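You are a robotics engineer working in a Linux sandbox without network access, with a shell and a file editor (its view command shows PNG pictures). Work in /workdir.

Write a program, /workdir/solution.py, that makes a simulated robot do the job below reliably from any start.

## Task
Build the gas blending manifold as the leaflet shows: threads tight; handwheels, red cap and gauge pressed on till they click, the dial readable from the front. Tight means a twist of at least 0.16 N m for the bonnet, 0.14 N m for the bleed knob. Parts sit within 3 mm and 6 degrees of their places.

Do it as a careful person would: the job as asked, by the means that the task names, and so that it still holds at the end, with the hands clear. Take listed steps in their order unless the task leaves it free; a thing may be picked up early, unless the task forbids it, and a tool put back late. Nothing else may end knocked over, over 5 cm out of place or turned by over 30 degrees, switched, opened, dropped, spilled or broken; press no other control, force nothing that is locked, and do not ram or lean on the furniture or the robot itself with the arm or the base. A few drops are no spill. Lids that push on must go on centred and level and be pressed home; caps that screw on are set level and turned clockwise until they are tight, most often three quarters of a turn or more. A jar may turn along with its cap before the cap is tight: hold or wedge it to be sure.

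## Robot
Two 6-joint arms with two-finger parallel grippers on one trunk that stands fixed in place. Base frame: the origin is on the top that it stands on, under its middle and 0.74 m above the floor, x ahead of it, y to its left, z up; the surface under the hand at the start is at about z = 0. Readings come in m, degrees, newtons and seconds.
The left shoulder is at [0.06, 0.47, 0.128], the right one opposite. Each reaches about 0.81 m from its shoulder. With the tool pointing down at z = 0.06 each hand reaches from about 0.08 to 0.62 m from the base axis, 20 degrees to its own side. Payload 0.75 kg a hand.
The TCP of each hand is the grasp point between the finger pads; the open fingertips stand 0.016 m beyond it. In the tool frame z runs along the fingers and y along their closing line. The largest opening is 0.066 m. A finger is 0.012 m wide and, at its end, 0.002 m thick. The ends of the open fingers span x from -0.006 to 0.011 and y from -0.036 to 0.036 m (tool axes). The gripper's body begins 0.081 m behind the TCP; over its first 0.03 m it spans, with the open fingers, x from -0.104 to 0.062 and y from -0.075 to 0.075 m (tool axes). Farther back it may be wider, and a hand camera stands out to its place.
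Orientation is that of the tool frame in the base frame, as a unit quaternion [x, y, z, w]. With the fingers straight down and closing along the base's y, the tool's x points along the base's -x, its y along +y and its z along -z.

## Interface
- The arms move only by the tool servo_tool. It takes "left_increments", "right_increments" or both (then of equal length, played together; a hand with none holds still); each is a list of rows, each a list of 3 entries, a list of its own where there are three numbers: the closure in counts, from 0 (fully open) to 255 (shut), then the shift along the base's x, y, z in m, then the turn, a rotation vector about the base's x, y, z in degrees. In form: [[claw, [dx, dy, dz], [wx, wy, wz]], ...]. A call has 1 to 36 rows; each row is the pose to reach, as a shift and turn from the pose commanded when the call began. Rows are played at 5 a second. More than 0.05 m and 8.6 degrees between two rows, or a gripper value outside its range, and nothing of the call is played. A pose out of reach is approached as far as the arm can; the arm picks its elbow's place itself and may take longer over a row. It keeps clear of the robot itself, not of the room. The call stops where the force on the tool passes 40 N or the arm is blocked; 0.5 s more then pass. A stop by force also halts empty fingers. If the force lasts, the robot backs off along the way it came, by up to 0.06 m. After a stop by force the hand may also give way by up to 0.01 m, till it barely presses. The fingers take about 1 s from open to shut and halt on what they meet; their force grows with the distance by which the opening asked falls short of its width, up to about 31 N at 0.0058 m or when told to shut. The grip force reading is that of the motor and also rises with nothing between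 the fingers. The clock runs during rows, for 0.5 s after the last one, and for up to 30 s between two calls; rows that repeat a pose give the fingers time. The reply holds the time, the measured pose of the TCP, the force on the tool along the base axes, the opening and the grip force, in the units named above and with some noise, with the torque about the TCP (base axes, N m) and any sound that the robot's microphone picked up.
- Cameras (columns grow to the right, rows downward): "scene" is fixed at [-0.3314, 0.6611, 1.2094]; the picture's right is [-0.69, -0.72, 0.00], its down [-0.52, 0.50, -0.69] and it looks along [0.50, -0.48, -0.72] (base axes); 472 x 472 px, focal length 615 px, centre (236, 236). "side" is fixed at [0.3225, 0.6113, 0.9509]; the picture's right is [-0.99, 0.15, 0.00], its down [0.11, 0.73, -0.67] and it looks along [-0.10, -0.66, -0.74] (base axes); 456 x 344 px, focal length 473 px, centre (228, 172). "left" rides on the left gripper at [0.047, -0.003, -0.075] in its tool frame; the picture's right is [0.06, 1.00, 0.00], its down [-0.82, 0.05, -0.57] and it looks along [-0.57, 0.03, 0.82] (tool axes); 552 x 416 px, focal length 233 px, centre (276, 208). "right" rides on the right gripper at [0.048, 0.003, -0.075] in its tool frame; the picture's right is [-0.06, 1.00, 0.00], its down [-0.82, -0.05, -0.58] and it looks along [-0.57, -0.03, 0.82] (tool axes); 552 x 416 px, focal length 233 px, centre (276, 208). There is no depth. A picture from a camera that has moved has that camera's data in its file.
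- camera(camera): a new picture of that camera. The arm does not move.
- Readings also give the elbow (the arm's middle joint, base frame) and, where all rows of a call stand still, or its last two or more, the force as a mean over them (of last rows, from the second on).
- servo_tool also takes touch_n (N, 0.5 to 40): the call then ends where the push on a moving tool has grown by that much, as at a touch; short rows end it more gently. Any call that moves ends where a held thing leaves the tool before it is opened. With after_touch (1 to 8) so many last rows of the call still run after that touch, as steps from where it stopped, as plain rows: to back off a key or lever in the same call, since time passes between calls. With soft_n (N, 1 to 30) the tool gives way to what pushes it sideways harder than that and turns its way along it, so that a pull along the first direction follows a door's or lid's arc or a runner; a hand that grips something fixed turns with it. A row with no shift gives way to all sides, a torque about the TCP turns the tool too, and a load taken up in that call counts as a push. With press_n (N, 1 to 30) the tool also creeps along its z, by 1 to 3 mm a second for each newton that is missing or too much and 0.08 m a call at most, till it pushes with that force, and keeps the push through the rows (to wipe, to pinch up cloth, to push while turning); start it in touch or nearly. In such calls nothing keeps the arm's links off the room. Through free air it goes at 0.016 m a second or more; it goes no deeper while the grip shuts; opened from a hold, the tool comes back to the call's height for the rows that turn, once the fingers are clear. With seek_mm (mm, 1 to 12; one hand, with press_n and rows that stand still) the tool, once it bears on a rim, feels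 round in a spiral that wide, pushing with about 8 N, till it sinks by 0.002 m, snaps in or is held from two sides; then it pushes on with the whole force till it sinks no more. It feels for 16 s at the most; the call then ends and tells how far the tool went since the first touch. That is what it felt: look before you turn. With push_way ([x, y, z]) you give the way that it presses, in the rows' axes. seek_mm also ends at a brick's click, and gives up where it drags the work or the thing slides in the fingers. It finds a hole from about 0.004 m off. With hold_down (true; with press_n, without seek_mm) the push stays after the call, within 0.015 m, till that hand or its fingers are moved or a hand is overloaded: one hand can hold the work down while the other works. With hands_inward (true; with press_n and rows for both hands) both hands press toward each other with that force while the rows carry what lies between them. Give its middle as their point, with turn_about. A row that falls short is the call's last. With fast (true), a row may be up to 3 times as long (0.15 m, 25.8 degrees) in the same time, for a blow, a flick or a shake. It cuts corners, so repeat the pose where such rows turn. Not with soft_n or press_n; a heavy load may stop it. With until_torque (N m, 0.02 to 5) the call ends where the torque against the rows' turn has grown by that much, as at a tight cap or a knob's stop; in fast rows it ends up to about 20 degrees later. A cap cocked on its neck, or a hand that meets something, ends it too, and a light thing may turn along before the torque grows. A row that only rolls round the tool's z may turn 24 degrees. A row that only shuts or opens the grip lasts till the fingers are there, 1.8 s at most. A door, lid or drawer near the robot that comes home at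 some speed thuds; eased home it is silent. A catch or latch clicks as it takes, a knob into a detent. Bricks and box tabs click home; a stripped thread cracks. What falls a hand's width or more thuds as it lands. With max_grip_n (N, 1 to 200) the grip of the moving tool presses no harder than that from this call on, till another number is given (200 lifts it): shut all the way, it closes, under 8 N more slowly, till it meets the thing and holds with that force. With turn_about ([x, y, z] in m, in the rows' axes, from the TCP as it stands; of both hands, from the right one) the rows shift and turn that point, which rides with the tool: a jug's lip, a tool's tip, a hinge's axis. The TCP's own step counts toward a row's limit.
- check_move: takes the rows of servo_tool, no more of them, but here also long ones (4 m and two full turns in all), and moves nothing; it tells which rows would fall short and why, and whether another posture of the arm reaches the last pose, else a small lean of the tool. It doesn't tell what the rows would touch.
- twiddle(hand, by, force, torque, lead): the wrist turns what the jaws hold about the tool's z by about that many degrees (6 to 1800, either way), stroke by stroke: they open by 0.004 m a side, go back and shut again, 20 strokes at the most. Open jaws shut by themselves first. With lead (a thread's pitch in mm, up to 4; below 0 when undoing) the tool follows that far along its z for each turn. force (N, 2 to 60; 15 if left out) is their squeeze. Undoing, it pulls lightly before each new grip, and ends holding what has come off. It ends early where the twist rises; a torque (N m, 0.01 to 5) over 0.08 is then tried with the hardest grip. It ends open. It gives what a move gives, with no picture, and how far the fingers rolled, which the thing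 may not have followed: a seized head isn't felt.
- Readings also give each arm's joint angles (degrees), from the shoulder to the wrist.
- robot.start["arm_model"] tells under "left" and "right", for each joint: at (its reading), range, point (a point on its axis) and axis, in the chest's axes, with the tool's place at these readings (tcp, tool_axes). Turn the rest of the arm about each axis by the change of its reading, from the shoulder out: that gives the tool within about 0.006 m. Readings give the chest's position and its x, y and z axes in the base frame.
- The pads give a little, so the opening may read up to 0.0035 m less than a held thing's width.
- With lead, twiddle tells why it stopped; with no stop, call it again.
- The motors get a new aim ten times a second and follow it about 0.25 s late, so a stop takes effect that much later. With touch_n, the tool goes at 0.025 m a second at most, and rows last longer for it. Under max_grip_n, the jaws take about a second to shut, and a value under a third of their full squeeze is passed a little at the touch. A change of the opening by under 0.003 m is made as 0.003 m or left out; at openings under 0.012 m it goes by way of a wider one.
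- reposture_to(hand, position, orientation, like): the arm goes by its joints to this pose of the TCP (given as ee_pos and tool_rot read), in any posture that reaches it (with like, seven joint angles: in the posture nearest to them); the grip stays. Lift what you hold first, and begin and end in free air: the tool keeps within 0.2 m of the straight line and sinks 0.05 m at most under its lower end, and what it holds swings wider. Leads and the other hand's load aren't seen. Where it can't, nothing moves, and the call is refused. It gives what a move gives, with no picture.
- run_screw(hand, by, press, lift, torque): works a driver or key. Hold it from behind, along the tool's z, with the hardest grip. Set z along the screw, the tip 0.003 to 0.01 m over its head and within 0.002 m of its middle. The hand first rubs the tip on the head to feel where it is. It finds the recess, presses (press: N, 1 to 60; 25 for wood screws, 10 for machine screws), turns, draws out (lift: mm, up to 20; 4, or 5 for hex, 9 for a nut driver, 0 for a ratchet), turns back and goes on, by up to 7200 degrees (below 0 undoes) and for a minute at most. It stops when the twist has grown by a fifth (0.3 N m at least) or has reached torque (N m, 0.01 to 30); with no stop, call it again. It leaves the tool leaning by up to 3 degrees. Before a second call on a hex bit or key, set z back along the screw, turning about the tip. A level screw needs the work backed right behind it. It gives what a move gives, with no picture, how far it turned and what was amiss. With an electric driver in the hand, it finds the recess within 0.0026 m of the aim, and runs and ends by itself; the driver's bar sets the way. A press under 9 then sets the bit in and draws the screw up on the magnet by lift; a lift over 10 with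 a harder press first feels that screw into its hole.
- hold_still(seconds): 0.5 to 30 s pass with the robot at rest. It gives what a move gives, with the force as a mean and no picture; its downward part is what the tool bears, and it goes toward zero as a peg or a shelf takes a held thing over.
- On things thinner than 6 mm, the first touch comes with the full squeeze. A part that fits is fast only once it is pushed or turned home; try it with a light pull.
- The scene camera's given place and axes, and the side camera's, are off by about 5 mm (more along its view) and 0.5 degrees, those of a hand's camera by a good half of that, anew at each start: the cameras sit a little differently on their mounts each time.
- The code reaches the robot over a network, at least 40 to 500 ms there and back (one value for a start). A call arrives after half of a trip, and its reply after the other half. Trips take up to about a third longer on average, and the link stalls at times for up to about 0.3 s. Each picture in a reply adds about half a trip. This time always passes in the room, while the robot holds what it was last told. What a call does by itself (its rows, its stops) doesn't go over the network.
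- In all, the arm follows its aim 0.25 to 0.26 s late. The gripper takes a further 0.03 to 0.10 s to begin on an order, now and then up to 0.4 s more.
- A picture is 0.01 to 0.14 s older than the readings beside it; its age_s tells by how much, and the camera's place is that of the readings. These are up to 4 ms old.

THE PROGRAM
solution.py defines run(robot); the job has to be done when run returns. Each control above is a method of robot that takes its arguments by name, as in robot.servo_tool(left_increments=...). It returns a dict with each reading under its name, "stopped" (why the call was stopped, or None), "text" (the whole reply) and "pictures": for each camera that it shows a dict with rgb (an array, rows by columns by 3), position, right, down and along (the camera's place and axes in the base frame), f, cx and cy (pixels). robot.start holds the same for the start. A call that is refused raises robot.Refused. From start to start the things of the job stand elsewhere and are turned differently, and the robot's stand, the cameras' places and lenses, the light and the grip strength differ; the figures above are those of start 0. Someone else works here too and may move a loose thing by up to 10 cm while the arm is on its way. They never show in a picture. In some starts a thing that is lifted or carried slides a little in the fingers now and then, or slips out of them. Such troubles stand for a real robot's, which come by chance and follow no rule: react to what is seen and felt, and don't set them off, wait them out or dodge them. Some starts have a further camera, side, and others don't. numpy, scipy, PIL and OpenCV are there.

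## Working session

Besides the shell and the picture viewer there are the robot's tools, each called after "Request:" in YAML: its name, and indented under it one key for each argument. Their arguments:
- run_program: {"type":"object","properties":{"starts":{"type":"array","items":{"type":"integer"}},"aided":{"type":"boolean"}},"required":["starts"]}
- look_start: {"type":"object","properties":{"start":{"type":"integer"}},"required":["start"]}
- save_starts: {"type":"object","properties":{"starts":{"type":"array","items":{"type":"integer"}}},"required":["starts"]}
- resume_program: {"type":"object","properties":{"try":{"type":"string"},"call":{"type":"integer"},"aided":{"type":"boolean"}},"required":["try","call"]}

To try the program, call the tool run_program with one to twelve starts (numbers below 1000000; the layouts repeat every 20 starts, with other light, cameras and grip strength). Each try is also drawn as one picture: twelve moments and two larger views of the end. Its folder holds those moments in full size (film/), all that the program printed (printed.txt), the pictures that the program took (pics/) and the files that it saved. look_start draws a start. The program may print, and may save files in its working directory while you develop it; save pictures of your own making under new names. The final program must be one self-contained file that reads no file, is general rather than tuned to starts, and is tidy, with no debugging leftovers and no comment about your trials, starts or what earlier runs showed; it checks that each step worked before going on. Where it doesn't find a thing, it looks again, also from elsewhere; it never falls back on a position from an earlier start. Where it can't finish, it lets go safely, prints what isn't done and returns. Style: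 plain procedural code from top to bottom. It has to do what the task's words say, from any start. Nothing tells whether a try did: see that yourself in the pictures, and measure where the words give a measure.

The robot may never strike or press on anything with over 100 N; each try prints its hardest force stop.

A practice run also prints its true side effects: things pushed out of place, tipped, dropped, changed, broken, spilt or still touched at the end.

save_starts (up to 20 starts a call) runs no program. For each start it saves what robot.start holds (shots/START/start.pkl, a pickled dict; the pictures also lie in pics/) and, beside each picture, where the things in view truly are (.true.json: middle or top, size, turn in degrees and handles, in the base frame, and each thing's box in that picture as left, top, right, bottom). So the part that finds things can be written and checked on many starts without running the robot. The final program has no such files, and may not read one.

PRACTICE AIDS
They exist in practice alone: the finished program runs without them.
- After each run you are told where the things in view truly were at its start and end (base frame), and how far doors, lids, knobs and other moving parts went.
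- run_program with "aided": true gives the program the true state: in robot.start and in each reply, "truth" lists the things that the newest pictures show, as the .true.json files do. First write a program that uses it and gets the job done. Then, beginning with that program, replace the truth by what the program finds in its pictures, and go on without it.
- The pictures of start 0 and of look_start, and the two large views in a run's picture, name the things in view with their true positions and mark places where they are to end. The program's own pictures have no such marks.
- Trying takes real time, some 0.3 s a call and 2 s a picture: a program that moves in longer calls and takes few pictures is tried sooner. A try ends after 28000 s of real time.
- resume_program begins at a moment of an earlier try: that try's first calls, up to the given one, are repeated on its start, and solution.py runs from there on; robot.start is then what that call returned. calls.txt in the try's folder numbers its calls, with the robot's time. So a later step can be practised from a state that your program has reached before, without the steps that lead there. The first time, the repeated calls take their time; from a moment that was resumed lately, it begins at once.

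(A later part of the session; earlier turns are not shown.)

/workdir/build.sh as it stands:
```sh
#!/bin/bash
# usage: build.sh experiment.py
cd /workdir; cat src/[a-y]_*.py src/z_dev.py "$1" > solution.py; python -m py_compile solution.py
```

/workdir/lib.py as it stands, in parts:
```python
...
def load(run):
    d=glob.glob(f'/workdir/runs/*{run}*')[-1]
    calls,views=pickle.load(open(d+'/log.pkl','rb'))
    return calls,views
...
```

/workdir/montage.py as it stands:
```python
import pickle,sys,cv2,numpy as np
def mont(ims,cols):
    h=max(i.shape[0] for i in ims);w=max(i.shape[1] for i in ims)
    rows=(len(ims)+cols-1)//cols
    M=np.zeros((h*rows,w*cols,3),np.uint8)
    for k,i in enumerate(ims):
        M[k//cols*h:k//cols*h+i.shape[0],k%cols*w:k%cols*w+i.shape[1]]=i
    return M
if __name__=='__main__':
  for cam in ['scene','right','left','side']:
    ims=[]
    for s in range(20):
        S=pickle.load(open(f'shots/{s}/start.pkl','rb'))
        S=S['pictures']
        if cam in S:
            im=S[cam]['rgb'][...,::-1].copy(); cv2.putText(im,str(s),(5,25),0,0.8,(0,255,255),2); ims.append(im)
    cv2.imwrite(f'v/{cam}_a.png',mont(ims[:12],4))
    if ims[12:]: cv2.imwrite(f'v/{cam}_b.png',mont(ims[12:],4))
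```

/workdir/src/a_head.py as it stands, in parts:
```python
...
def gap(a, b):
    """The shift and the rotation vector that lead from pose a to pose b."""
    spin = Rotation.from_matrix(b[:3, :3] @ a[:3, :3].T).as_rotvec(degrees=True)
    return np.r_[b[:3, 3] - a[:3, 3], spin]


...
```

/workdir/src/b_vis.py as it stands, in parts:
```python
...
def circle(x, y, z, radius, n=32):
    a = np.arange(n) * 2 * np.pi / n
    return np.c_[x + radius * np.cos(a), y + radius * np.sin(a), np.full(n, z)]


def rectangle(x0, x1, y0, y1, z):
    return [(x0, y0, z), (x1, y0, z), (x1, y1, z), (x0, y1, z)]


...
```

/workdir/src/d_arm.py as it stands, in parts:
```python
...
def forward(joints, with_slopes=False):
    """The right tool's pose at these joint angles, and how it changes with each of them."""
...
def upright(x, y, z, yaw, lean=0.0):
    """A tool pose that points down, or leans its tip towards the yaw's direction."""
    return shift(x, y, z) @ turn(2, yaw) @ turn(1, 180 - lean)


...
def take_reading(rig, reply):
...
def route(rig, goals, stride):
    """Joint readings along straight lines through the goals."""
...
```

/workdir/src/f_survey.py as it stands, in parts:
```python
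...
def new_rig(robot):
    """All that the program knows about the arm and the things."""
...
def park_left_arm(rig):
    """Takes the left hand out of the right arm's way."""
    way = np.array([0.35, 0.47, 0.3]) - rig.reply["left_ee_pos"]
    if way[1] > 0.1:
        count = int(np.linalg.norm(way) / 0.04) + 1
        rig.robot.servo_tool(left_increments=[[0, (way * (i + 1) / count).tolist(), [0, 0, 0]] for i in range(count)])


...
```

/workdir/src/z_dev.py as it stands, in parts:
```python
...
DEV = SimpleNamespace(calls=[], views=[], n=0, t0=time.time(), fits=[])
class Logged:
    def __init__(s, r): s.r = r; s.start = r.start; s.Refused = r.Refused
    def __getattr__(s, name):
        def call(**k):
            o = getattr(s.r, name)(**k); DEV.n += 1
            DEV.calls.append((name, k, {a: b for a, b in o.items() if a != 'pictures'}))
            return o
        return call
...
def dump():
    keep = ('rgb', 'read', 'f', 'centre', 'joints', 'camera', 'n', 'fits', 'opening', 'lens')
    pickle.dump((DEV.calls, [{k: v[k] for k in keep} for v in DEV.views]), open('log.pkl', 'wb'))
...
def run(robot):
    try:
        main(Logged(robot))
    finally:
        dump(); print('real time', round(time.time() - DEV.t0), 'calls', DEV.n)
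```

Request:
run_program:
  starts: [1,2]

```text
start 1: the program ran to its end; ended at 107 s after 78 calls; force stops 0; side effects: none; picture: runs/006_start1/film.png
truly, at the start (base frame, m): manifold block middle [0.302, -0.249, 0.033], turned -86.0 degrees; valve seat middle [0.248, 0.1, 0.017], turned -90.0 degrees; valve stem middle [0.306, 0.1, 0.024], turned -90.0 degrees; stem packing middle [0.366, 0.1, 0.02], turned -90.0 degrees; valve seat middle [0.248, 0.045, 0.017], turned -90.0 degrees; valve stem middle [0.306, 0.045, 0.024], turned -90.0 degrees; stem packing middle [0.366, 0.045, 0.02], turned -90.0 degrees; valve seat middle [0.248, -0.01, 0.017], turned -90.0 degrees; valve stem middle [0.306, -0.01, 0.024], turned -90.0 degrees; stem packing middle [0.366, -0.01, 0.02], turned -90.0 degrees; bonnet middle [0.248, -0.473, 0.025], turned -90.0 degrees; black handwheel middle [0.312, -0.535, 0.018], turned -90.0 degrees; bonnet middle [0.248, -0.535, 0.025], turned -90.0 degrees; green handwheel middle [0.312, -0.597, 0.018], turned -90.0 degrees; bonnet middle [0.248, -0.597, 0.025], turned -90.0 degrees; orange handwheel middle [0.312, -0.473, 0.018], turned -90.0 degrees
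truly, at the end (base frame, m): manifold block middle [0.302, -0.249, 0.033], turned -86.0 degrees; valve seat middle [0.248, 0.1, 0.017], turned -90.0 degrees; valve stem middle [0.306, 0.1, 0.024], turned -90.0 degrees; stem packing middle [0.366, 0.1, 0.02], turned -90.0 degrees; valve seat middle [0.248, 0.045, 0.017], turned -90.0 degrees; valve stem middle [0.306, 0.045, 0.024], turned -90.0 degrees; stem packing middle [0.366, 0.045, 0.02], turned -90.0 degrees; valve seat middle [0.248, -0.01, 0.017], turned -90.0 degrees; valve stem middle [0.306, -0.01, 0.024], turned -90.0 degrees; stem packing middle [0.366, -0.01, 0.02], turned -90.0 degrees; bonnet middle [0.248, -0.473, 0.025], turned -90.0 degrees; black handwheel middle [0.312, -0.535, 0.018], turned -90.0 degrees; bonnet middle [0.248, -0.535, 0.025], turned -90.0 degrees; green handwheel middle [0.312, -0.597, 0.018], turned -90.0 degrees; bonnet middle [0.248, -0.597, 0.025], turned -90.0 degrees; orange handwheel middle [0.312, -0.473, 0.018], turned -90.0 degrees
.24  0.11]
0 4 settle 2 want [ 0.  0. -8.] err [-0.21 -0.75  0.53 -0.07  0.18  0.08] dq [ 0.    0.67  0.92 -0.   -1.59  0.  ] errq [-0.12 -0.05 -0.05  0.08  0.28 -0.24] read [-0.07 -0.09 -0.    0.02  0.2  -0.16]
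0 5 settle 1 want [-1.42  1.92  4.08] err [ 0.54 -1.04 -0.56 -0.1   0.08 -0.21] dq [ 0.43 -0.12 -0.73  0.01  1.13  0.67] errq [-0.2   0.07  0.04 -0.02  0.02  0.03] read [-0.26  0.08  0.03  0.03  0.03 -0.05]
0 6 settle 3 want [-1.35  0.99  0.92] err [-0.12 -0.32  0.44  0.07 -0.07 -0.24] dq [ 0.29 -0.21  0.04  0.02  0.04  0.07] errq [-0.03 -0.15  0.08  0.   -0.02  0.21] read [ 0.02 -0.1   0.03 -0.04  0.01  0.27]
0 7 settle 2 want [ 1.39  1.77 -3.58] err [-0.03 -0.16 -1.19 -0.08  0.1   0.36] dq [ 0.06  0.75 -0.11 -0.   -0.55 -0.18] errq [-0.02  0.16  0.07  0.01 -0.1  -0.39] read [-0.07  0.11  0.09  0.03 -0.14 -0.43]
0 8 settle 1 want [ 0.  0. -8.] err [ 0.13  0.09  0.19  0.13 -0.14 -0.15] dq [-0.    0.71  0.88 -0.   -1.59 -0.  ] errq [-0.   -0.11  0.09  0.   -0.17  0.14] read [ 0.08 -0.13  0.15 -0.03 -0.21  0.24]
0 9 settle 3 want [-1.16 -1.01 12.64] err [-0.48 -0.4  -0.3   0.02  0.   -0.14] dq [ 0.02 -1.33 -1.15 -0.01  2.55  0.24] errq [-0.   -0.09  0.17  0.02 -0.09  0.13] read [-0.03 -0.03  0.07  0.03 -0.03  0.09]
0 10 settle 2 want [ 1.67 -0.37 -0.91] err [-0.25  0.4  -0.17 -0.15  0.17  0.4 ] dq [-0.25  0.25 -0.1  -0.02 -0.14 -0.39] errq [ 0.08  0.17 -0.16  0.01  0.21 -0.32] read [ 0.03  0.15 -0.12  0.04  0.2  -0.38]
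0 11 settle 1 want [-0.61 -1.09  2.84] err [ 0.04  0.53  0.9   0.1  -0.14 -0.27] dq [-0.06 -0.59  0.07 -0.01  0.29  0.34] errq [ 0.08 -0.11 -0.06 -0.03 -0.    0.36] read [ 0.09 -0.13 -0.07 -0.02  0.03  0.36]
0 12 settle 3 want [ 0.  0. -8.] err [ 0.94  0.63 -0.25  0.01  0.09 -0.12] dq [ 0.    0.67  0.92 -0.   -1.59  0.  ] errq [-0.08  0.26 -0.24  0.07  0.05  0.01] read [-0.    0.26 -0.23 -0.01  0.    0.12]
0 13 settle 2 want [-0.12  0.25  5.28] err [-0.82 -0.78  0.74 -0.03 -0.15  0.29] dq [ 0.08 -0.36 -0.7  -0.05  1.18 -0.29] errq [ 0.08 -0.32  0.21 -0.14  0.02 -0.15] read [ 0.01 -0.34  0.23 -0.07 -0.01 -0.26]
0 14 settle 1 want [0.2  0.62 0.03] err [-0.97 -1.42 -1.02 -0.34  0.24 -0.19] dq [-0.03  0.15 -0.18  0.14  0.12  0.2 ] errq [-0.02  0.04  0.18 -0.09  0.19  0.21] read [-0.01  0.06  0.13 -0.13  0.24  0.24]
0 15 settle 3 want [2.81 1.65 0.5 ] err [-0.39  0.64  0.62 -0.15 -0.02  0.28] dq [-0.19  0.27 -0.42  0.09 -0.26 -0.41] errq [ 0.21  0.03 -0.17 -0.14  0.22 -0.01] read [ 0.19  0.05 -0.13 -0.09  0.19 -0.05]
real time 130 calls 78

start 2: the program ran to its end; ended at 85 s after 79 calls; force stops 0; side effects: none; picture: runs/006_start2/film.png
truly, at the start (base frame, m): manifold block middle [0.294, -0.24, 0.033], turned -94.0 degrees; valve seat middle [0.248, 0.1, 0.017], turned -90.0 degrees; valve stem middle [0.306, 0.1, 0.024], turned -90.0 degrees; stem packing middle [0.366, 0.1, 0.02], turned -90.0 degrees; valve seat middle [0.248, 0.045, 0.017], turned -90.0 degrees; valve stem middle [0.306, 0.045, 0.024], turned -90.0 degrees; stem packing middle [0.366, 0.045, 0.02], turned -90.0 degrees; valve seat middle [0.248, -0.01, 0.017], turned -90.0 degrees; valve stem middle [0.306, -0.01, 0.024], turned -90.0 degrees; stem packing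 middle [0.366, -0.01, 0.02], turned -90.0 degrees; bonnet middle [0.248, -0.473, 0.025], turned -90.0 degrees; black handwheel middle [0.312, -0.535, 0.018], turned -90.0 degrees; bonnet middle [0.248, -0.535, 0.025], turned -90.0 degrees; green handwheel middle [0.312, -0.597, 0.018], turned -90.0 degrees; bonnet middle [0.248, -0.597, 0.025], turned -90.0 degrees; orange handwheel middle [0.312, -0.473, 0.018], turned -90.0 degrees
truly, at the end (base frame, m): manifold block middle [0.294, -0.24, 0.033], turned -94.0 degrees; valve seat middle [0.248, 0.1, 0.017], turned -90.0 degrees; valve stem middle [0.306, 0.1, 0.024], turned -90.0 degrees; stem packing middle [0.366, 0.1, 0.02], turned -90.0 degrees; valve seat middle [0.248, 0.045, 0.017], turned -90.0 degrees; valve stem middle [0.306, 0.045, 0.024], turned -90.0 degrees; stem packing middle [0.366, 0.045, 0.02], turned -90.0 degrees; valve seat middle [0.248, -0.01, 0.017], turned -90.0 degrees; valve stem middle [0.306, -0.01, 0.024], turned -90.0 degrees; stem packing middle [0.366, -0.01, 0.02], turned -90.0 degrees; bonnet middle [0.248, -0.473, 0.025], turned -90.0 degrees; black handwheel middle [0.312, -0.535, 0.018], turned -90.0 degrees; bonnet middle [0.248, -0.535, 0.025], turned -90.0 degrees; green handwheel middle [0.312, -0.597, 0.018], turned -90.0 degrees; bonnet middle [0.248, -0.597, 0.025], turned -90.0 degrees; orange handwheel middle [0.312, -0.473, 0.018], turned -90.0 degrees
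.12 -0.05]
0 4 settle 2 want [ 0.  0. -8.] err [ 0.02 -0.88  0.48  0.11  0.19 -0.11] dq [-0.    0.66  0.91 -0.   -1.57  0.  ] errq [-0.25 -0.1   0.02  0.23  0.15 -0.24] read [-0.22 -0.13 -0.01  0.23  0.22 -0.21]
0 5 settle 1 want [-2.62  2.16  5.12] err [-1.16 -0.55 -1.07  0.01  0.02  0.14] dq [ 0.69 -0.5  -0.49 -0.13  1.    0.83] errq [ 0.06 -0.12  0.37  0.02 -0.24 -0.09] read [ 0.07 -0.13  0.37  0.03 -0.22 -0.07]
0 6 settle 3 want [0.35 0.49 1.43] err [ 0.02 -0.68 -0.17 -0.09 -0.03 -0.25] dq [ 0.03 -0.02 -0.28 -0.02  0.29  0.18] errq [-0.04 -0.04  0.08 -0.09  0.    0.26] read [-0.06 -0.01  0.04 -0.12  0.    0.24]
0 7 settle 2 want [ 1.25  2.13 -2.97] err [ 0.51  0.06 -0.12 -0.13  0.14  0.14] dq [ 0.07  0.64 -0.12  0.09 -0.56 -0.22] errq [-0.05  0.2  -0.21 -0.    0.2  -0.2 ] read [-0.06  0.21 -0.22  0.02  0.18 -0.2 ]
0 8 settle 1 want [ 0.  0. -8.] err [-0.14  0.44  1.51  0.21 -0.06 -0.13] dq [-0.    0.69  0.88 -0.   -1.57  0.  ] errq [ 0.   -0.21 -0.07  0.13  0.09  0.08] read [-0.02 -0.21 -0.04  0.13  0.06  0.05]
0 9 settle 3 want [-1.44 -1.57 10.25] err [-0.91 -0.03 -0.94 -0.14 -0.01 -0.07] dq [ 0.05 -1.24 -0.71 -0.12  1.95  0.11] errq [ 0.18  0.01  0.19 -0.12 -0.11  0.3 ] read [ 0.19 -0.05  0.22 -0.11 -0.11  0.29]
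0 10 settle 2 want [ 2.1  -0.74 -0.27] err [ 0.33  0.76 -0.44 -0.08  0.12  0.5 ] dq [-0.43  0.15 -0.12  0.12 -0.12 -0.55] errq [ 0.04  0.26 -0.21  0.03  0.1  -0.47] read [ 0.06  0.28 -0.25  0.02  0.13 -0.44]
0 11 settle 1 want [-1.19 -1.45  3.11] err [ 0.91  0.52  0.92  0.25 -0.21 -0.09] dq [-0.02 -0.67  0.13 -0.03  0.4   0.48] errq [-0.07 -0.09 -0.09  0.04 -0.14  0.01] read [-0.06 -0.07 -0.07  0.05 -0.16  0.01]
0 12 settle 3 want [ 0.  0. -8.] err [-0.11 -0.67  0.16  0.03 -0.16 -0.1 ] dq [-0.    0.66  0.92 -0.   -1.58  0.  ] errq [-0.02 -0.19  0.2  -0.1  -0.14  0.13] read [-0.06 -0.19  0.22 -0.12 -0.17  0.08]
0 13 settle 2 want [0.05 1.56 4.85] err [-0.34  1.23 -0.98 -0.14  0.17  0.07] dq [ 0.17  0.07 -1.11  0.06  1.5  -0.06] errq [ 0.19  0.32 -0.17  0.02  0.07  0.12] read [ 0.24  0.31 -0.17  0.03  0.1   0.17]
0 14 settle 1 want [-0.28 -1.39  1.76] err [-0.05 -0.3   1.55  0.11 -0.07  0.01] dq [-0.13 -0.49  0.2  -0.02  0.06 -0.06] errq [-0.05 -0.25 -0.04  0.04  0.15 -0.08] read [-0.07 -0.17 -0.1   0.03  0.16 -0.1 ]
0 15 settle 3 want [ 1.89  0.52 -2.08] err [ 0.62 -0.61 -0.75  0.16 -0.08 -0.02] dq [-0.14  0.56 -0.21 -0.04 -0.21 -0.12] errq [-0.19 -0.03  0.2   0.07 -0.33 -0.2 ] read [-0.13 -0.11  0.24  0.05 -0.28 -0.12]
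real time 117 calls 79
```

```bash
cd /workdir && python - <<'EOF'
s=open('src/z_dev.py').read()
s=s.replace("class Logged:","""_print = print
_out = []
def print(*a):
    _out.append(' '.join(str(x) for x in a))
    open('dev.txt', 'w').write('\\n'.join(_out) + '\\n')
class Logged:""")
s=s.replace("""    finally:
        dump(); print('real time', round(time.time() - DEV.t0), 'calls', DEV.n)""","""    except Exception:
        import traceback; print(traceback.format_exc())
    finally:
        dump(); _print(_out[-1][-150:] if _out else '', 'real time', round(time.time() - DEV.t0))""")
open('src/z_dev.py','w').write(s)
EOF
cat > x2.py <<'EOF'
def main(robot):
    rig = new_rig(robot)
    park_left_arm(rig)
    cmd = forward(rig.joints); rng = np.random.default_rng(3); data = []
    def send(qs):
        nonlocal cmd
        rows = []
        for q in qs:
            s = gap(cmd, forward(q)); rows.append([0, (s[:3] / 1000).tolist(), s[3:].tolist()])
        t0 = rig.reply['t']
        r = take_reading(rig, robot.servo_tool(right_increments=rows)); cmd = forward(qs[-1])
        data.append((np.array(qs), r['t'], rig.joints, r.get('right_mean force', r['right_contact_force']), r['right_moment'], r['stopped']))
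    for goal in upright(320, -230, 150, 0, 25), upright(340, 60, 110, 60, 25), upright(320, -300, 140, 0, 0):
        path = route(rig, [goal], 30); send(list(path[1:]) + [path[-1]] * 2)
        c0 = path[-1]; c = c0.copy()
        for i in range(70):
            if i % 5 == 4: send([c] * (1 if i % 10 == 4 else 8)); continue
            c = c0 + (c - c0) * 0.7 + rng.normal(size=6) * [0.25, 0.7, 0.5, 0.2, 0.3, 0.4] * [0.5, 1, 1.5][i % 3]
            send([c] * [1, 3][i % 2])
    pickle.dump(data, open('id.pkl', 'wb'))
EOF
./build.sh x2.py
```

```text
(no output)
```

Request:
run_program:
  starts: [1,2,7]

```text
start 1: the program ran to its end; ended at 295 s after 213 calls; force stops 0; side effects: none; picture: runs/007_start1/film.png
truly, at the start (base frame, m): manifold block middle [0.302, -0.249, 0.033], turned -86.0 degrees; valve seat middle [0.248, 0.1, 0.017], turned -90.0 degrees; valve stem middle [0.306, 0.1, 0.024], turned -90.0 degrees; stem packing middle [0.366, 0.1, 0.02], turned -90.0 degrees; valve seat middle [0.248, 0.045, 0.017], turned -90.0 degrees; valve stem middle [0.306, 0.045, 0.024], turned -90.0 degrees; stem packing middle [0.366, 0.045, 0.02], turned -90.0 degrees; valve seat middle [0.248, -0.01, 0.017], turned -90.0 degrees; valve stem middle [0.306, -0.01, 0.024], turned -90.0 degrees; stem packing middle [0.366, -0.01, 0.02], turned -90.0 degrees; bonnet middle [0.248, -0.473, 0.025], turned -90.0 degrees; black handwheel middle [0.312, -0.535, 0.018], turned -90.0 degrees; bonnet middle [0.248, -0.535, 0.025], turned -90.0 degrees; green handwheel middle [0.312, -0.597, 0.018], turned -90.0 degrees; bonnet middle [0.248, -0.597, 0.025], turned -90.0 degrees; orange handwheel middle [0.312, -0.473, 0.018], turned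 -90.0 degrees
truly, at the end (base frame, m): manifold block middle [0.302, -0.249, 0.033], turned -86.0 degrees; valve seat middle [0.248, 0.1, 0.017], turned -90.0 degrees; valve stem middle [0.306, 0.1, 0.024], turned -90.0 degrees; stem packing middle [0.366, 0.1, 0.02], turned -90.0 degrees; valve seat middle [0.248, 0.045, 0.017], turned -90.0 degrees; valve stem middle [0.306, 0.045, 0.024], turned -90.0 degrees; stem packing middle [0.366, 0.045, 0.02], turned -90.0 degrees; valve seat middle [0.248, -0.01, 0.017], turned -90.0 degrees; valve stem middle [0.306, -0.01, 0.024], turned -90.0 degrees; stem packing middle [0.366, -0.01, 0.02], turned -90.0 degrees; bonnet middle [0.248, -0.473, 0.025], turned -90.0 degrees; black handwheel middle [0.312, -0.535, 0.018], turned -90.0 degrees; bonnet middle [0.248, -0.535, 0.025], turned -90.0 degrees; green handwheel middle [0.312, -0.597, 0.018], turned -90.0 degrees; bonnet middle [0.248, -0.597, 0.025], turned -90.0 degrees; orange handwheel middle [0.312, -0.473, 0.018], turned -90.0 degrees
 real time 268

start 2: the program ran to its end; ended at 246 s after 214 calls; force stops 0; side effects: none; picture: runs/007_start2/film.png
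truly, at the start (base frame, m): manifold block middle [0.294, -0.24, 0.033], turned -94.0 degrees; valve seat middle [0.248, 0.1, 0.017], turned -90.0 degrees; valve stem middle [0.306, 0.1, 0.024], turned -90.0 degrees; stem packing middle [0.366, 0.1, 0.02], turned -90.0 degrees; valve seat middle [0.248, 0.045, 0.017], turned -90.0 degrees; valve stem middle [0.306, 0.045, 0.024], turned -90.0 degrees; stem packing middle [0.366, 0.045, 0.02], turned -90.0 degrees; valve seat middle [0.248, -0.01, 0.017], turned -90.0 degrees; valve stem middle [0.306, -0.01, 0.024], turned -90.0 degrees; stem packing middle [0.366, -0.01, 0.02], turned -90.0 degrees; bonnet middle [0.248, -0.473, 0.025], turned -90.0 degrees; black handwheel middle [0.312, -0.535, 0.018], turned -90.0 degrees; bonnet middle [0.248, -0.535, 0.025], turned -90.0 degrees; green handwheel middle [0.312, -0.597, 0.018], turned -90.0 degrees; bonnet middle [0.248, -0.597, 0.025], turned -90.0 degrees; orange handwheel middle [0.312, -0.473, 0.018], turned -90.0 degrees
truly, at the end (base frame, m): manifold block middle [0.294, -0.24, 0.033], turned -94.0 degrees; valve seat middle [0.248, 0.1, 0.017], turned -90.0 degrees; valve stem middle [0.306, 0.1, 0.024], turned -90.0 degrees; stem packing middle [0.366, 0.1, 0.02], turned -90.0 degrees; valve seat middle [0.248, 0.045, 0.017], turned -90.0 degrees; valve stem middle [0.306, 0.045, 0.024], turned -90.0 degrees; stem packing middle [0.366, 0.045, 0.02], turned -90.0 degrees; valve seat middle [0.248, -0.01, 0.017], turned -90.0 degrees; valve stem middle [0.306, -0.01, 0.024], turned -90.0 degrees; stem packing middle [0.366, -0.01, 0.02], turned -90.0 degrees; bonnet middle [0.248, -0.473, 0.025], turned -90.0 degrees; black handwheel middle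 [0.312, -0.535, 0.018], turned -90.0 degrees; bonnet middle [0.248, -0.535, 0.025], turned -90.0 degrees; green handwheel middle [0.312, -0.597, 0.018], turned -90.0 degrees; bonnet middle [0.248, -0.597, 0.025], turned -90.0 degrees; orange handwheel middle [0.312, -0.473, 0.018], turned -90.0 degrees
 real time 233

start 7: the program ran to its end; ended at 260 s after 213 calls; force stops 0; side effects: none; picture: runs/007_start7/film.png
truly, at the start (base frame, m): manifold block middle [0.323, -0.242, 0.033], turned -97.0 degrees; valve seat middle [0.248, 0.1, 0.017], turned -90.0 degrees; valve stem middle [0.306, 0.1, 0.024], turned -90.0 degrees; stem packing middle [0.366, 0.1, 0.02], turned -90.0 degrees; valve seat middle [0.248, 0.045, 0.017], turned -90.0 degrees; valve stem middle [0.306, 0.045, 0.024], turned -90.0 degrees; stem packing middle [0.366, 0.045, 0.02], turned -90.0 degrees; valve seat middle [0.248, -0.01, 0.017], turned -90.0 degrees; valve stem middle [0.306, -0.01, 0.024], turned -90.0 degrees; stem packing middle [0.366, -0.01, 0.02], turned -90.0 degrees; bonnet middle [0.248, -0.473, 0.025], turned -90.0 degrees; black handwheel middle [0.312, -0.535, 0.018], turned -90.0 degrees; bonnet middle [0.248, -0.535, 0.025], turned -90.0 degrees; green handwheel middle [0.312, -0.597, 0.018], turned -90.0 degrees; bonnet middle [0.248, -0.597, 0.025], turned -90.0 degrees; orange handwheel middle [0.312, -0.473, 0.018], turned -90.0 degrees
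truly, at the end (base frame, m): manifold block middle [0.323, -0.242, 0.033], turned -97.0 degrees; valve seat middle [0.248, 0.1, 0.017], turned -90.0 degrees; valve stem middle [0.306, 0.1, 0.024], turned -90.0 degrees; stem packing middle [0.366, 0.1, 0.02], turned -90.0 degrees; valve seat middle [0.248, 0.045, 0.017], turned -90.0 degrees; valve stem middle [0.306, 0.045, 0.024], turned -90.0 degrees; stem packing middle [0.366, 0.045, 0.02], turned -90.0 degrees; valve seat middle [0.248, -0.01, 0.017], turned -90.0 degrees; valve stem middle [0.306, -0.01, 0.024], turned -90.0 degrees; stem packing middle [0.366, -0.01, 0.02], turned -90.0 degrees; bonnet middle [0.248, -0.473, 0.025], turned -90.0 degrees; black handwheel middle [0.312, -0.535, 0.018], turned -90.0 degrees; bonnet middle [0.248, -0.535, 0.025], turned -90.0 degrees; green handwheel middle [0.312, -0.597, 0.018], turned -90.0 degrees; bonnet middle [0.248, -0.597, 0.025], turned -90.0 degrees; orange handwheel middle [0.312, -0.473, 0.018], turned -90.0 degrees
 real time 242
```

```bash
cd /workdir && cat > t17.py <<'EOF'
from lib import *
import matplotlib; matplotlib.use('Agg'); import matplotlib.pyplot as plt
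fig,ax=plt.subplots(3,6,figsize=(19,10))
for r,s in enumerate((1,2,7)):
    D=pickle.load(open(f'runs/007_start{s}/id.pkl','rb'))
    for ph,col in zip(range(3),'rgb'):
        d=D[71*ph:71*ph+71];c=np.array([x[0][-1] for x in d]);q=np.array([x[2] for x in d]);n=np.array([len(x[0]) for x in d])[1:]
        for j in range(6):
            x=c[1:,j]-q[:-1,j];y=q[1:,j]-q[:-1,j]
            for m,k in(('.',n==1),('+',n==3),('o',n==8)): ax[r,j].plot(y[k],(x-y)[k],col+m,ms=4)
            ax[r,j].grid(True);ax[r,j].set_title(f'start {s} joint {j}: slack vs moved')
plt.tight_layout();plt.savefig('v/a.png',dpi=85)
EOF
python t17.py
```

```text
Traceback (most recent call last):
  File "/workdir/t17.py", line 2, in <module>
    import matplotlib; matplotlib.use('Agg'); import matplotlib.pyplot as plt
    ^^^^^^^^^^^^^^^^^
ModuleNotFoundError: No module named 'matplotlib'
```

View /workdir/v/a.png

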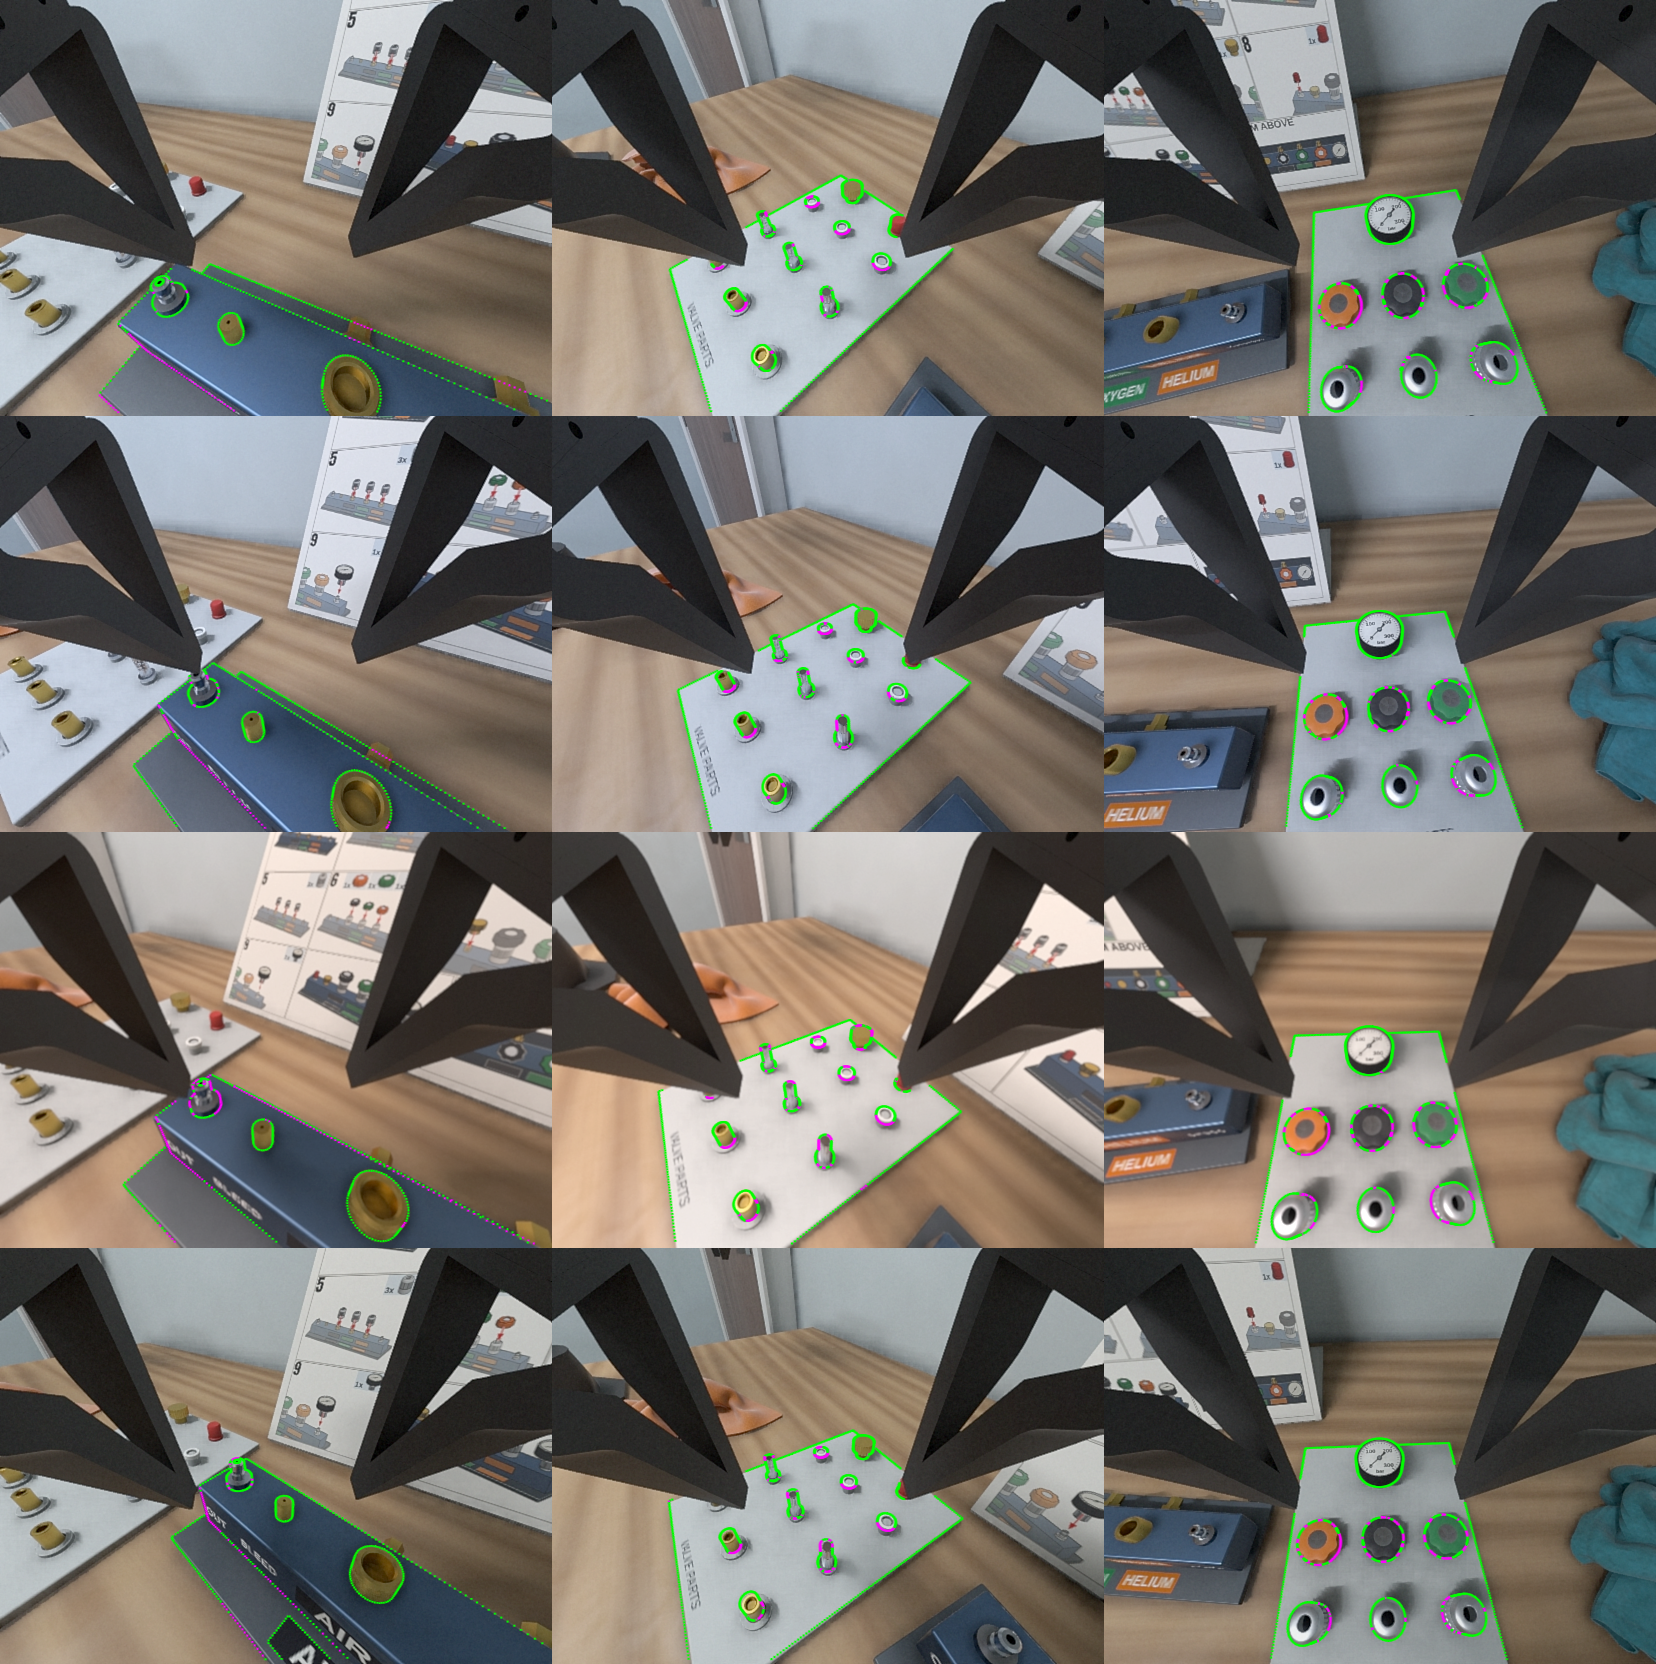

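```bash
cd /workdir && cat > plot.py <<'EOF'
import cv2,numpy as np
def scatter(series,xr,yr,title='',size=(260,260),grid=(0.5,0.2)):
    im=np.full((size[1],size[0],3),255,np.uint8)
    P=lambda x,y:(int((x-xr[0])/(xr[1]-xr[0])*size[0]),int((yr[1]-y)/(yr[1]-yr[0])*size[1]))
    for x in np.arange(np.ceil(xr[0]/grid[0]),xr[1]/grid[0]): cv2.line(im,P(x*grid[0],yr[0]),P(x*grid[0],yr[1]),(150,)*3 if x==0 else (225,)*3)
    for y in np.arange(np.ceil(yr[0]/grid[1]),yr[1]/grid[1]): cv2.line(im,P(xr[0],y*grid[1]),P(xr[1],y*grid[1]),(150,)*3 if y==0 else (225,)*3)
    for x,y,c,m in series:
        for a,b in zip(x,y): cv2.circle(im,P(a,b),2 if m<2 else 3,c,-1 if m==0 else 1)
    cv2.putText(im,title,(3,12),0,0.4,(0,0,0));cv2.rectangle(im,(0,0),(size[0]-1,size[1]-1),0);return im
EOF
cat > t17.py <<'EOF'
from lib import *
from plot import scatter
ims=[]
for r,s in enumerate((1,2,7)):
    D=pickle.load(open(f'runs/007_start{s}/id.pkl','rb'))
    for j in range(6):
        S=[]
        for ph,col in zip(range(3),[(0,0,255),(0,160,0),(255,0,0)]):
            d=D[71*ph:71*ph+71];c=np.array([x[0][-1] for x in d]);q=np.array([x[2] for x in d]);n=np.array([len(x[0]) for x in d])[1:]
            x=c[1:,j]-q[:-1,j];y=q[1:,j]-q[:-1,j]
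            for m,k in enumerate((n==1,n==3,n==8)): S.append((y[k],(x-y)[k],col,m))
        ims.append(scatter(S,(-1.5,1.5),[(-.6,.6),(-1,1.4),(-1.6,.4),(-.6,.6),(-.4,.8),(-.6,.6)][j],f's{s} j{j} slack vs moved'))
cv2.imwrite('v/a.png',mont(ims,6))
EOF
python t17.py
```

```text
(no output)
```

View /workdir/v/a.png

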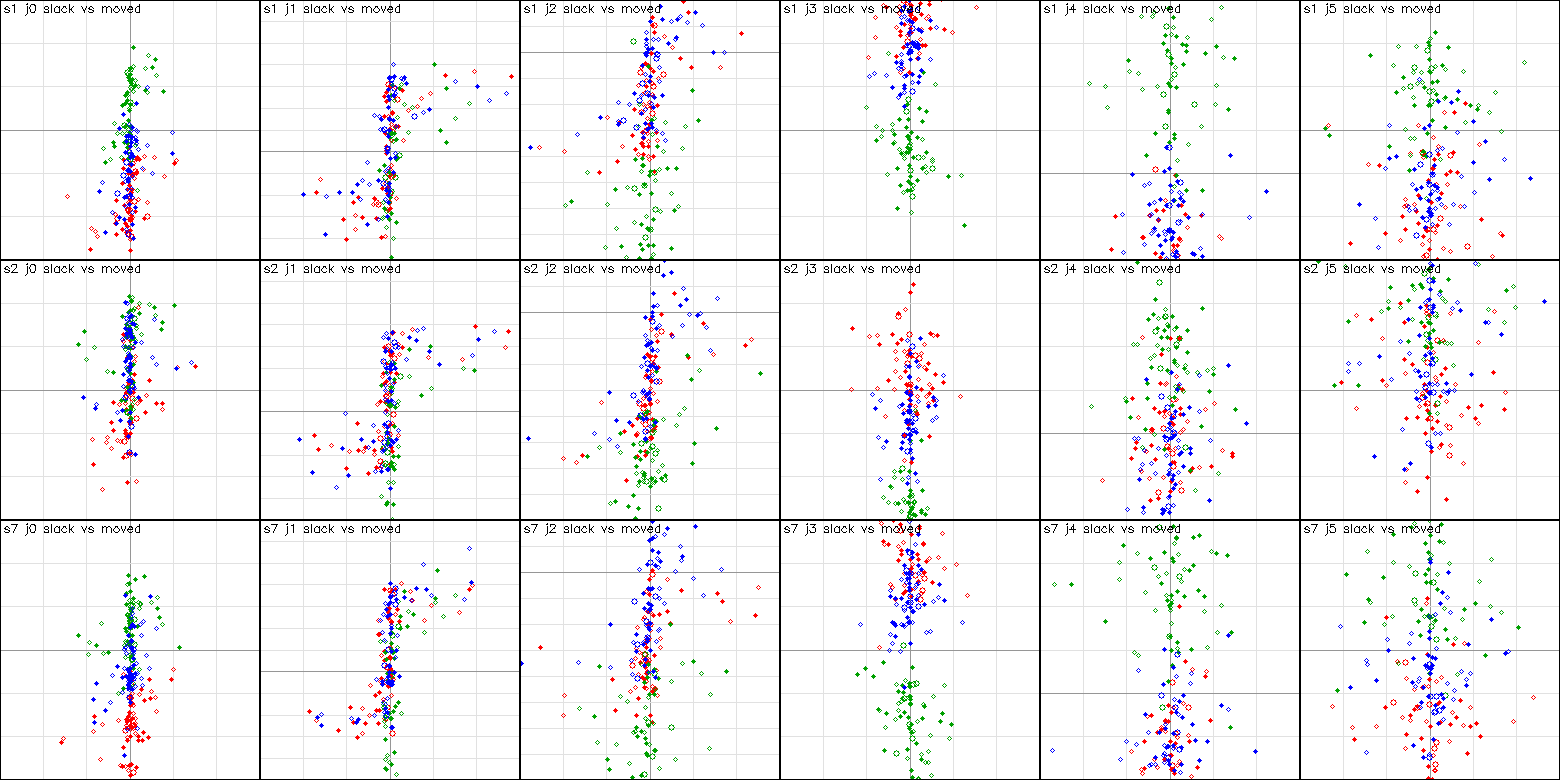

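```bash
cd /workdir && cat > t18.py <<'EOF'
from lib import *
for s in (2,):
    D=pickle.load(open(f'runs/007_start{s}/id.pkl','rb'))
    for ph in range(3):
        d=D[71*ph:71*ph+71];c=np.array([x[0][-1] for x in d]);q=np.array([x[2] for x in d]);n=np.array([len(x[0]) for x in d])[1:]
        X=np.c_[c[1:]-q[:-1],np.ones(70)];Y=q[1:]-q[:-1];k=n<8
        A=np.linalg.lstsq(X[k],Y[k],rcond=None)[0];print(ph,'\n',A.T,(X@A-Y)[k].std(0))
    d=D[142:];c=np.array([x[0][-1] for x in d]);q=np.array([x[2] for x in d])
    for i in range(1,30): print(len(d[i][0]),round(d[i][1]-d[i-1][1],1),c[i]-c[0],q[i]-c[0],gap(forward(q[i]),forward(c[i])))
EOF
python t18.py
```

```text
0 
 [[ 0.52 -0.   -0.03 -0.01 -0.06  0.01  0.02]
 [ 0.01  0.47  0.02 -0.12 -0.08  0.06 -0.04]
 [-0.05  0.01  0.53 -0.15  0.03 -0.07  0.36]
 [ 0.06 -0.01 -0.08  0.71 -0.02  0.01 -0.1 ]
 [-0.15 -0.07  0.02  0.08  0.59  0.12 -0.  ]
 [-0.21  0.01  0.11 -0.08 -0.11  0.75  0.06]] [0.1  0.17 0.14 0.14 0.14 0.19]
1 
 [[ 0.55 -0.02  0.03  0.09  0.01  0.02 -0.04]
 [ 0.05  0.26 -0.02 -0.31 -0.17 -0.11  0.02]
 [-0.01  0.13  0.55  0.16  0.06 -0.    0.72]
 [-0.02  0.06 -0.04  0.61  0.01 -0.03  0.35]
 [ 0.02 -0.08 -0.03 -0.01  0.66  0.07 -0.3 ]
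 [-0.03 -0.08 -0.04  0.1   0.02  0.8  -0.36]] [0.1  0.15 0.17 0.12 0.16 0.19]
2 
 [[ 0.52 -0.05 -0.03  0.14 -0.01  0.05 -0.06]
 [-0.02  0.43 -0.01  0.11  0.06 -0.03 -0.02]
 [ 0.24 -0.    0.52 -0.05 -0.01 -0.01  0.16]
 [ 0.04  0.   -0.01  0.52 -0.01 -0.03  0.05]
 [-0.06 -0.03 -0.02  0.12  0.58  0.01  0.08]
 [-0.16 -0.06  0.05 -0.01  0.07  0.68 -0.05]] [0.09 0.18 0.17 0.1  0.11 0.15]
1 0.8 [ 0.1  -0.04  0.21  0.26  0.14  0.47] [ 0.06  0.32 -0.07  0.33  0.23  0.07] [-1.   -0.69  0.55  0.03 -0.18 -0.33]
3 1.2 [ 0.12 -0.26  0.82  0.52 -0.07  0.36] [0.11 0.07 0.71 0.3  0.26 0.36] [ 0.05  0.99  1.25  0.49 -0.35 -0.07]
1 0.8 [-0.46 -0.39  1.24  0.34 -0.3  -0.59] [-0.42 -0.12  1.27  0.29 -0.09 -0.29] [ 0.71  0.47  1.57  0.33 -0.4   0.26]
3 1.2 [-0.27  0.01  1.02  0.26 -0.4  -0.06] [-0.43 -0.07  1.24  0.29 -0.11 -0.06] [ 1.42  1.81  0.64  0.22 -0.38  0.16]
1 0.8 [-0.27  0.01  1.02  0.26 -0.4  -0.06] [-0.42 -0.09  1.25  0.29 -0.11 -0.05] [ 1.52  1.81  0.64  0.22 -0.38  0.16]
3 1.2 [-0.21 -0.15  1.26 -0.46 -0.31 -0.13] [-0.46 -0.14  1.37 -0.05 -0.24 -0.22] [ 0.7   0.38  0.57 -0.23 -0.37  0.3 ]
1 0.8 [-0.1   0.37  1.   -0.51 -0.27 -0.05] [-0.45 -0.19  1.44 -0.08 -0.52 -0.19] [ 1.02  1.14 -0.81 -0.54  0.09  0.34]
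3 1.2 [-0.03 -0.64 -0.13 -0.25 -0.09 -0.04] [-0.18 -0.27  0.8  -0.11 -0.05 -0.04] [ 3.83  2.9   6.63  0.62 -1.19  0.2 ]
1 0.8 [-0.67  1.42 -2.27 -0.28  0.88 -0.12] [-0.59  0.75 -1.36 -0.14  0.83 -0.09] [ 4.38  1.67  0.83 -0.01 -0.24 -0.01]
8 2.2 [-0.67  1.42 -2.27 -0.28  0.88 -0.12] [-0.64  0.81 -1.47 -0.14  0.88 -0.14] [ 3.88  1.67  0.63 -0.01 -0.24 -0.01]
1 0.8 [-0.41  0.17 -0.91 -0.46  0.69 -0.03] [-0.67  0.72 -1.31 -0.07  0.91 -0.19] [-1.28 -0.64  1.03 -0.11 -0.51  0.22]
3 1.2 [-0.68  1.05 -1.7  -0.52  0.47 -0.27] [-0.68  0.7  -1.28 -0.5   0.9  -0.07] [ 3.14  1.91  0.14  0.25 -0.42  0.21]
1 0.8 [-0.42  1.06 -1.26 -0.42  0.25 -0.26] [-0.7   0.65 -1.26 -0.43  0.6  -0.23] [ 0.26  2.05 -2.19 -0.02  0.05  0.32]
3 1.2 [-0.09  0.59 -0.68 -0.31 -0.08  0.16] [-0.42  0.76 -0.67 -0.17  0.29 -0.25] [ 0.37  1.83  0.99  0.19 -0.53 -0.04]
1 0.9 [-0.09  0.59 -0.68 -0.31 -0.08  0.16] [-0.42  0.73 -0.64 -0.17  0.29 -0.26] [ 0.47  1.93  0.99  0.19 -0.53 -0.04]
3 1.1 [-0.19  0.41 -0.1  -0.33 -0.06 -0.2 ] [-0.39  0.54  0.01 -0.14  0.08 -0.23] [ 0.66  0.96  1.27  0.06 -0.42  0.23]
1 0.9 [-0.26 -0.76 -0.25 -0.34 -0.    0.49] [-0.38 -0.5   0.04 -0.16  0.01  0.12] [ 1.21  0.87  2.89  0.17 -0.57 -0.19]
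3 1.2 [-0.08  0.16 -0.22 -0.31 -0.38 -0.74] [-0.4  -0.32  0.07 -0.12 -0.35 -0.82] [ 0.75  1.83 -1.19 -0.24  0.05  0.3 ]
1 0.8 [-0.05  0.68 -0.03 -0.27 -0.02 -0.6 ] [-0.35  0.25  0.01 -0.2  -0.14 -0.63] [-0.89  1.13 -2.15 -0.33  0.39  0.3 ]
8 2.2 [-0.05  0.68 -0.03 -0.27 -0.02 -0.6 ] [-0.38  0.27  0.04 -0.14 -0.1  -0.68] [-0.59  1.23 -1.85 -0.33  0.28  0.3 ]
1 0.8 [-0.26 -0.8  -0.74 -0.26  0.89 -0.55] [-0.37 -0.21  0.11 -0.11  0.58 -0.79] [ 2.52  1.7   7.43  0.49 -1.03 -0.1 ]
3 1.2 [-0.31 -0.77 -0.58 -0.36  0.64 -0.24] [-0.37 -0.24  0.04 -0.11  0.67 -0.68] [ 2.87  1.24  5.95  0.44 -1.12 -0.31]
1 0.8 [-0.14 -0.12 -1.05 -0.59  0.83  0.27] [-0.42 -0.22 -0.19 -0.5   0.73 -0.04] [ 2.67  3.21  3.69  0.28 -0.59 -0.  ]
3 1.2 [-0.68  0.13 -0.71 -0.25  0.68 -0.11] [-0.57 -0.28 -0.3  -0.2   0.7  -0.28] [ 2.33  0.63 -0.17 -0.02 -0.05 -0.26]
1 0.8 [-0.68  0.13 -0.71 -0.25  0.68 -0.11] [-0.57 -0.28 -0.3  -0.2   0.7  -0.28] [ 2.33  0.63 -0.17 -0.02 -0.05 -0.26]
3 1.2 [-0.42  0.2  -0.52 -0.54 -0.42 -0.4 ] [-0.66 -0.25 -0.34 -0.12 -0.01 -0.62] [ 2.16  1.23 -1.57 -0.26 -0.33  0.14]
1 0.8 [-0.91  0.41  0.17 -0.3  -0.46 -0.23] [-0.77 -0.27  0.07 -0.19 -0.09 -0.59] [ 1.39 -0.46 -4.16 -0.3   0.29 -0.47]
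3 1.2 [-0.49  0.03  0.35 -0.14 -0.29  0.13] [-0.8  -0.23  0.45 -0.2  -0.1  -0.28] [ 0.03  2.25 -0.9   0.07  0.01 -0.11]
1 0.8 [-0.52  0.68 -0.22 -0.25 -0.52  0.27] [-0.77 -0.01  0.45 -0.24 -0.16 -0.23] [ 3.37  3.67 -0.42  0.17 -0.29 -0.25]
```

```bash
cd /workdir && cat > x2.py <<'EOF'
def main(robot):
    rig = new_rig(robot)
    cmd = forward(rig.joints); data = []
    def send(qs):
        nonlocal cmd
        rows = []
        for q in qs:
            s = gap(cmd, forward(q)); rows.append([0, (s[:3] / 1000).tolist(), s[3:].tolist()])
        r = take_reading(rig, robot.servo_tool(right_increments=rows)); cmd = forward(qs[-1])
        data.append((np.array(qs), r['t'], rig.joints, r['right_joint angles'], r['right_moment'], r['stopped']))
    path = route(rig, [upright(320, -300, 150, 0, 10)], 30); send(list(path[1:]) + [path[-1]] * 2)
    c = path[-1].copy()
    for j in (3, 4, 5, 0, 2, 1):
        for sg in [1] * 16 + [-1] * 20:
            c = c + sg * np.eye(6)[j] * (0.07 if j not in (1, 2) else 0.14); send([c])
    pickle.dump(data, open('id.pkl', 'wb'))
EOF
./build.sh x2.py
```

```text
(no output)
```

Request:
run_program:
  starts: [7]

```text
start 7: the program ran to its end; ended at 194 s after 217 calls; force stops 0; side effects: none; picture: runs/008_start7/film.png
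truly, at the start (base frame, m): manifold block middle [0.323, -0.242, 0.033], turned -97.0 degrees; valve seat middle [0.248, 0.1, 0.017], turned -90.0 degrees; valve stem middle [0.306, 0.1, 0.024], turned -90.0 degrees; stem packing middle [0.366, 0.1, 0.02], turned -90.0 degrees; valve seat middle [0.248, 0.045, 0.017], turned -90.0 degrees; valve stem middle [0.306, 0.045, 0.024], turned -90.0 degrees; stem packing middle [0.366, 0.045, 0.02], turned -90.0 degrees; valve seat middle [0.248, -0.01, 0.017], turned -90.0 degrees; valve stem middle [0.306, -0.01, 0.024], turned -90.0 degrees; stem packing middle [0.366, -0.01, 0.02], turned -90.0 degrees; bonnet middle [0.248, -0.473, 0.025], turned -90.0 degrees; black handwheel middle [0.312, -0.535, 0.018], turned -90.0 degrees; bonnet middle [0.248, -0.535, 0.025], turned -90.0 degrees; green handwheel middle [0.312, -0.597, 0.018], turned -90.0 degrees; bonnet middle [0.248, -0.597, 0.025], turned -90.0 degrees; orange handwheel middle [0.312, -0.473, 0.018], turned -90.0 degrees
truly, at the end (base frame, m): manifold block middle [0.323, -0.242, 0.033], turned -97.0 degrees; valve seat middle [0.248, 0.1, 0.017], turned -90.0 degrees; valve stem middle [0.306, 0.1, 0.024], turned -90.0 degrees; stem packing middle [0.366, 0.1, 0.02], turned -90.0 degrees; valve seat middle [0.248, 0.045, 0.017], turned -90.0 degrees; valve stem middle [0.306, 0.045, 0.024], turned -90.0 degrees; stem packing middle [0.366, 0.045, 0.02], turned -90.0 degrees; valve seat middle [0.248, -0.01, 0.017], turned -90.0 degrees; valve stem middle [0.306, -0.01, 0.024], turned -90.0 degrees; stem packing middle [0.366, -0.01, 0.02], turned -90.0 degrees; bonnet middle [0.248, -0.473, 0.025], turned -90.0 degrees; black handwheel middle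 [0.312, -0.535, 0.018], turned -90.0 degrees; bonnet middle [0.248, -0.535, 0.025], turned -90.0 degrees; green handwheel middle [0.312, -0.597, 0.018], turned -90.0 degrees; bonnet middle [0.248, -0.597, 0.025], turned -90.0 degrees; orange handwheel middle [0.312, -0.473, 0.018], turned -90.0 degrees
 real time 192
```

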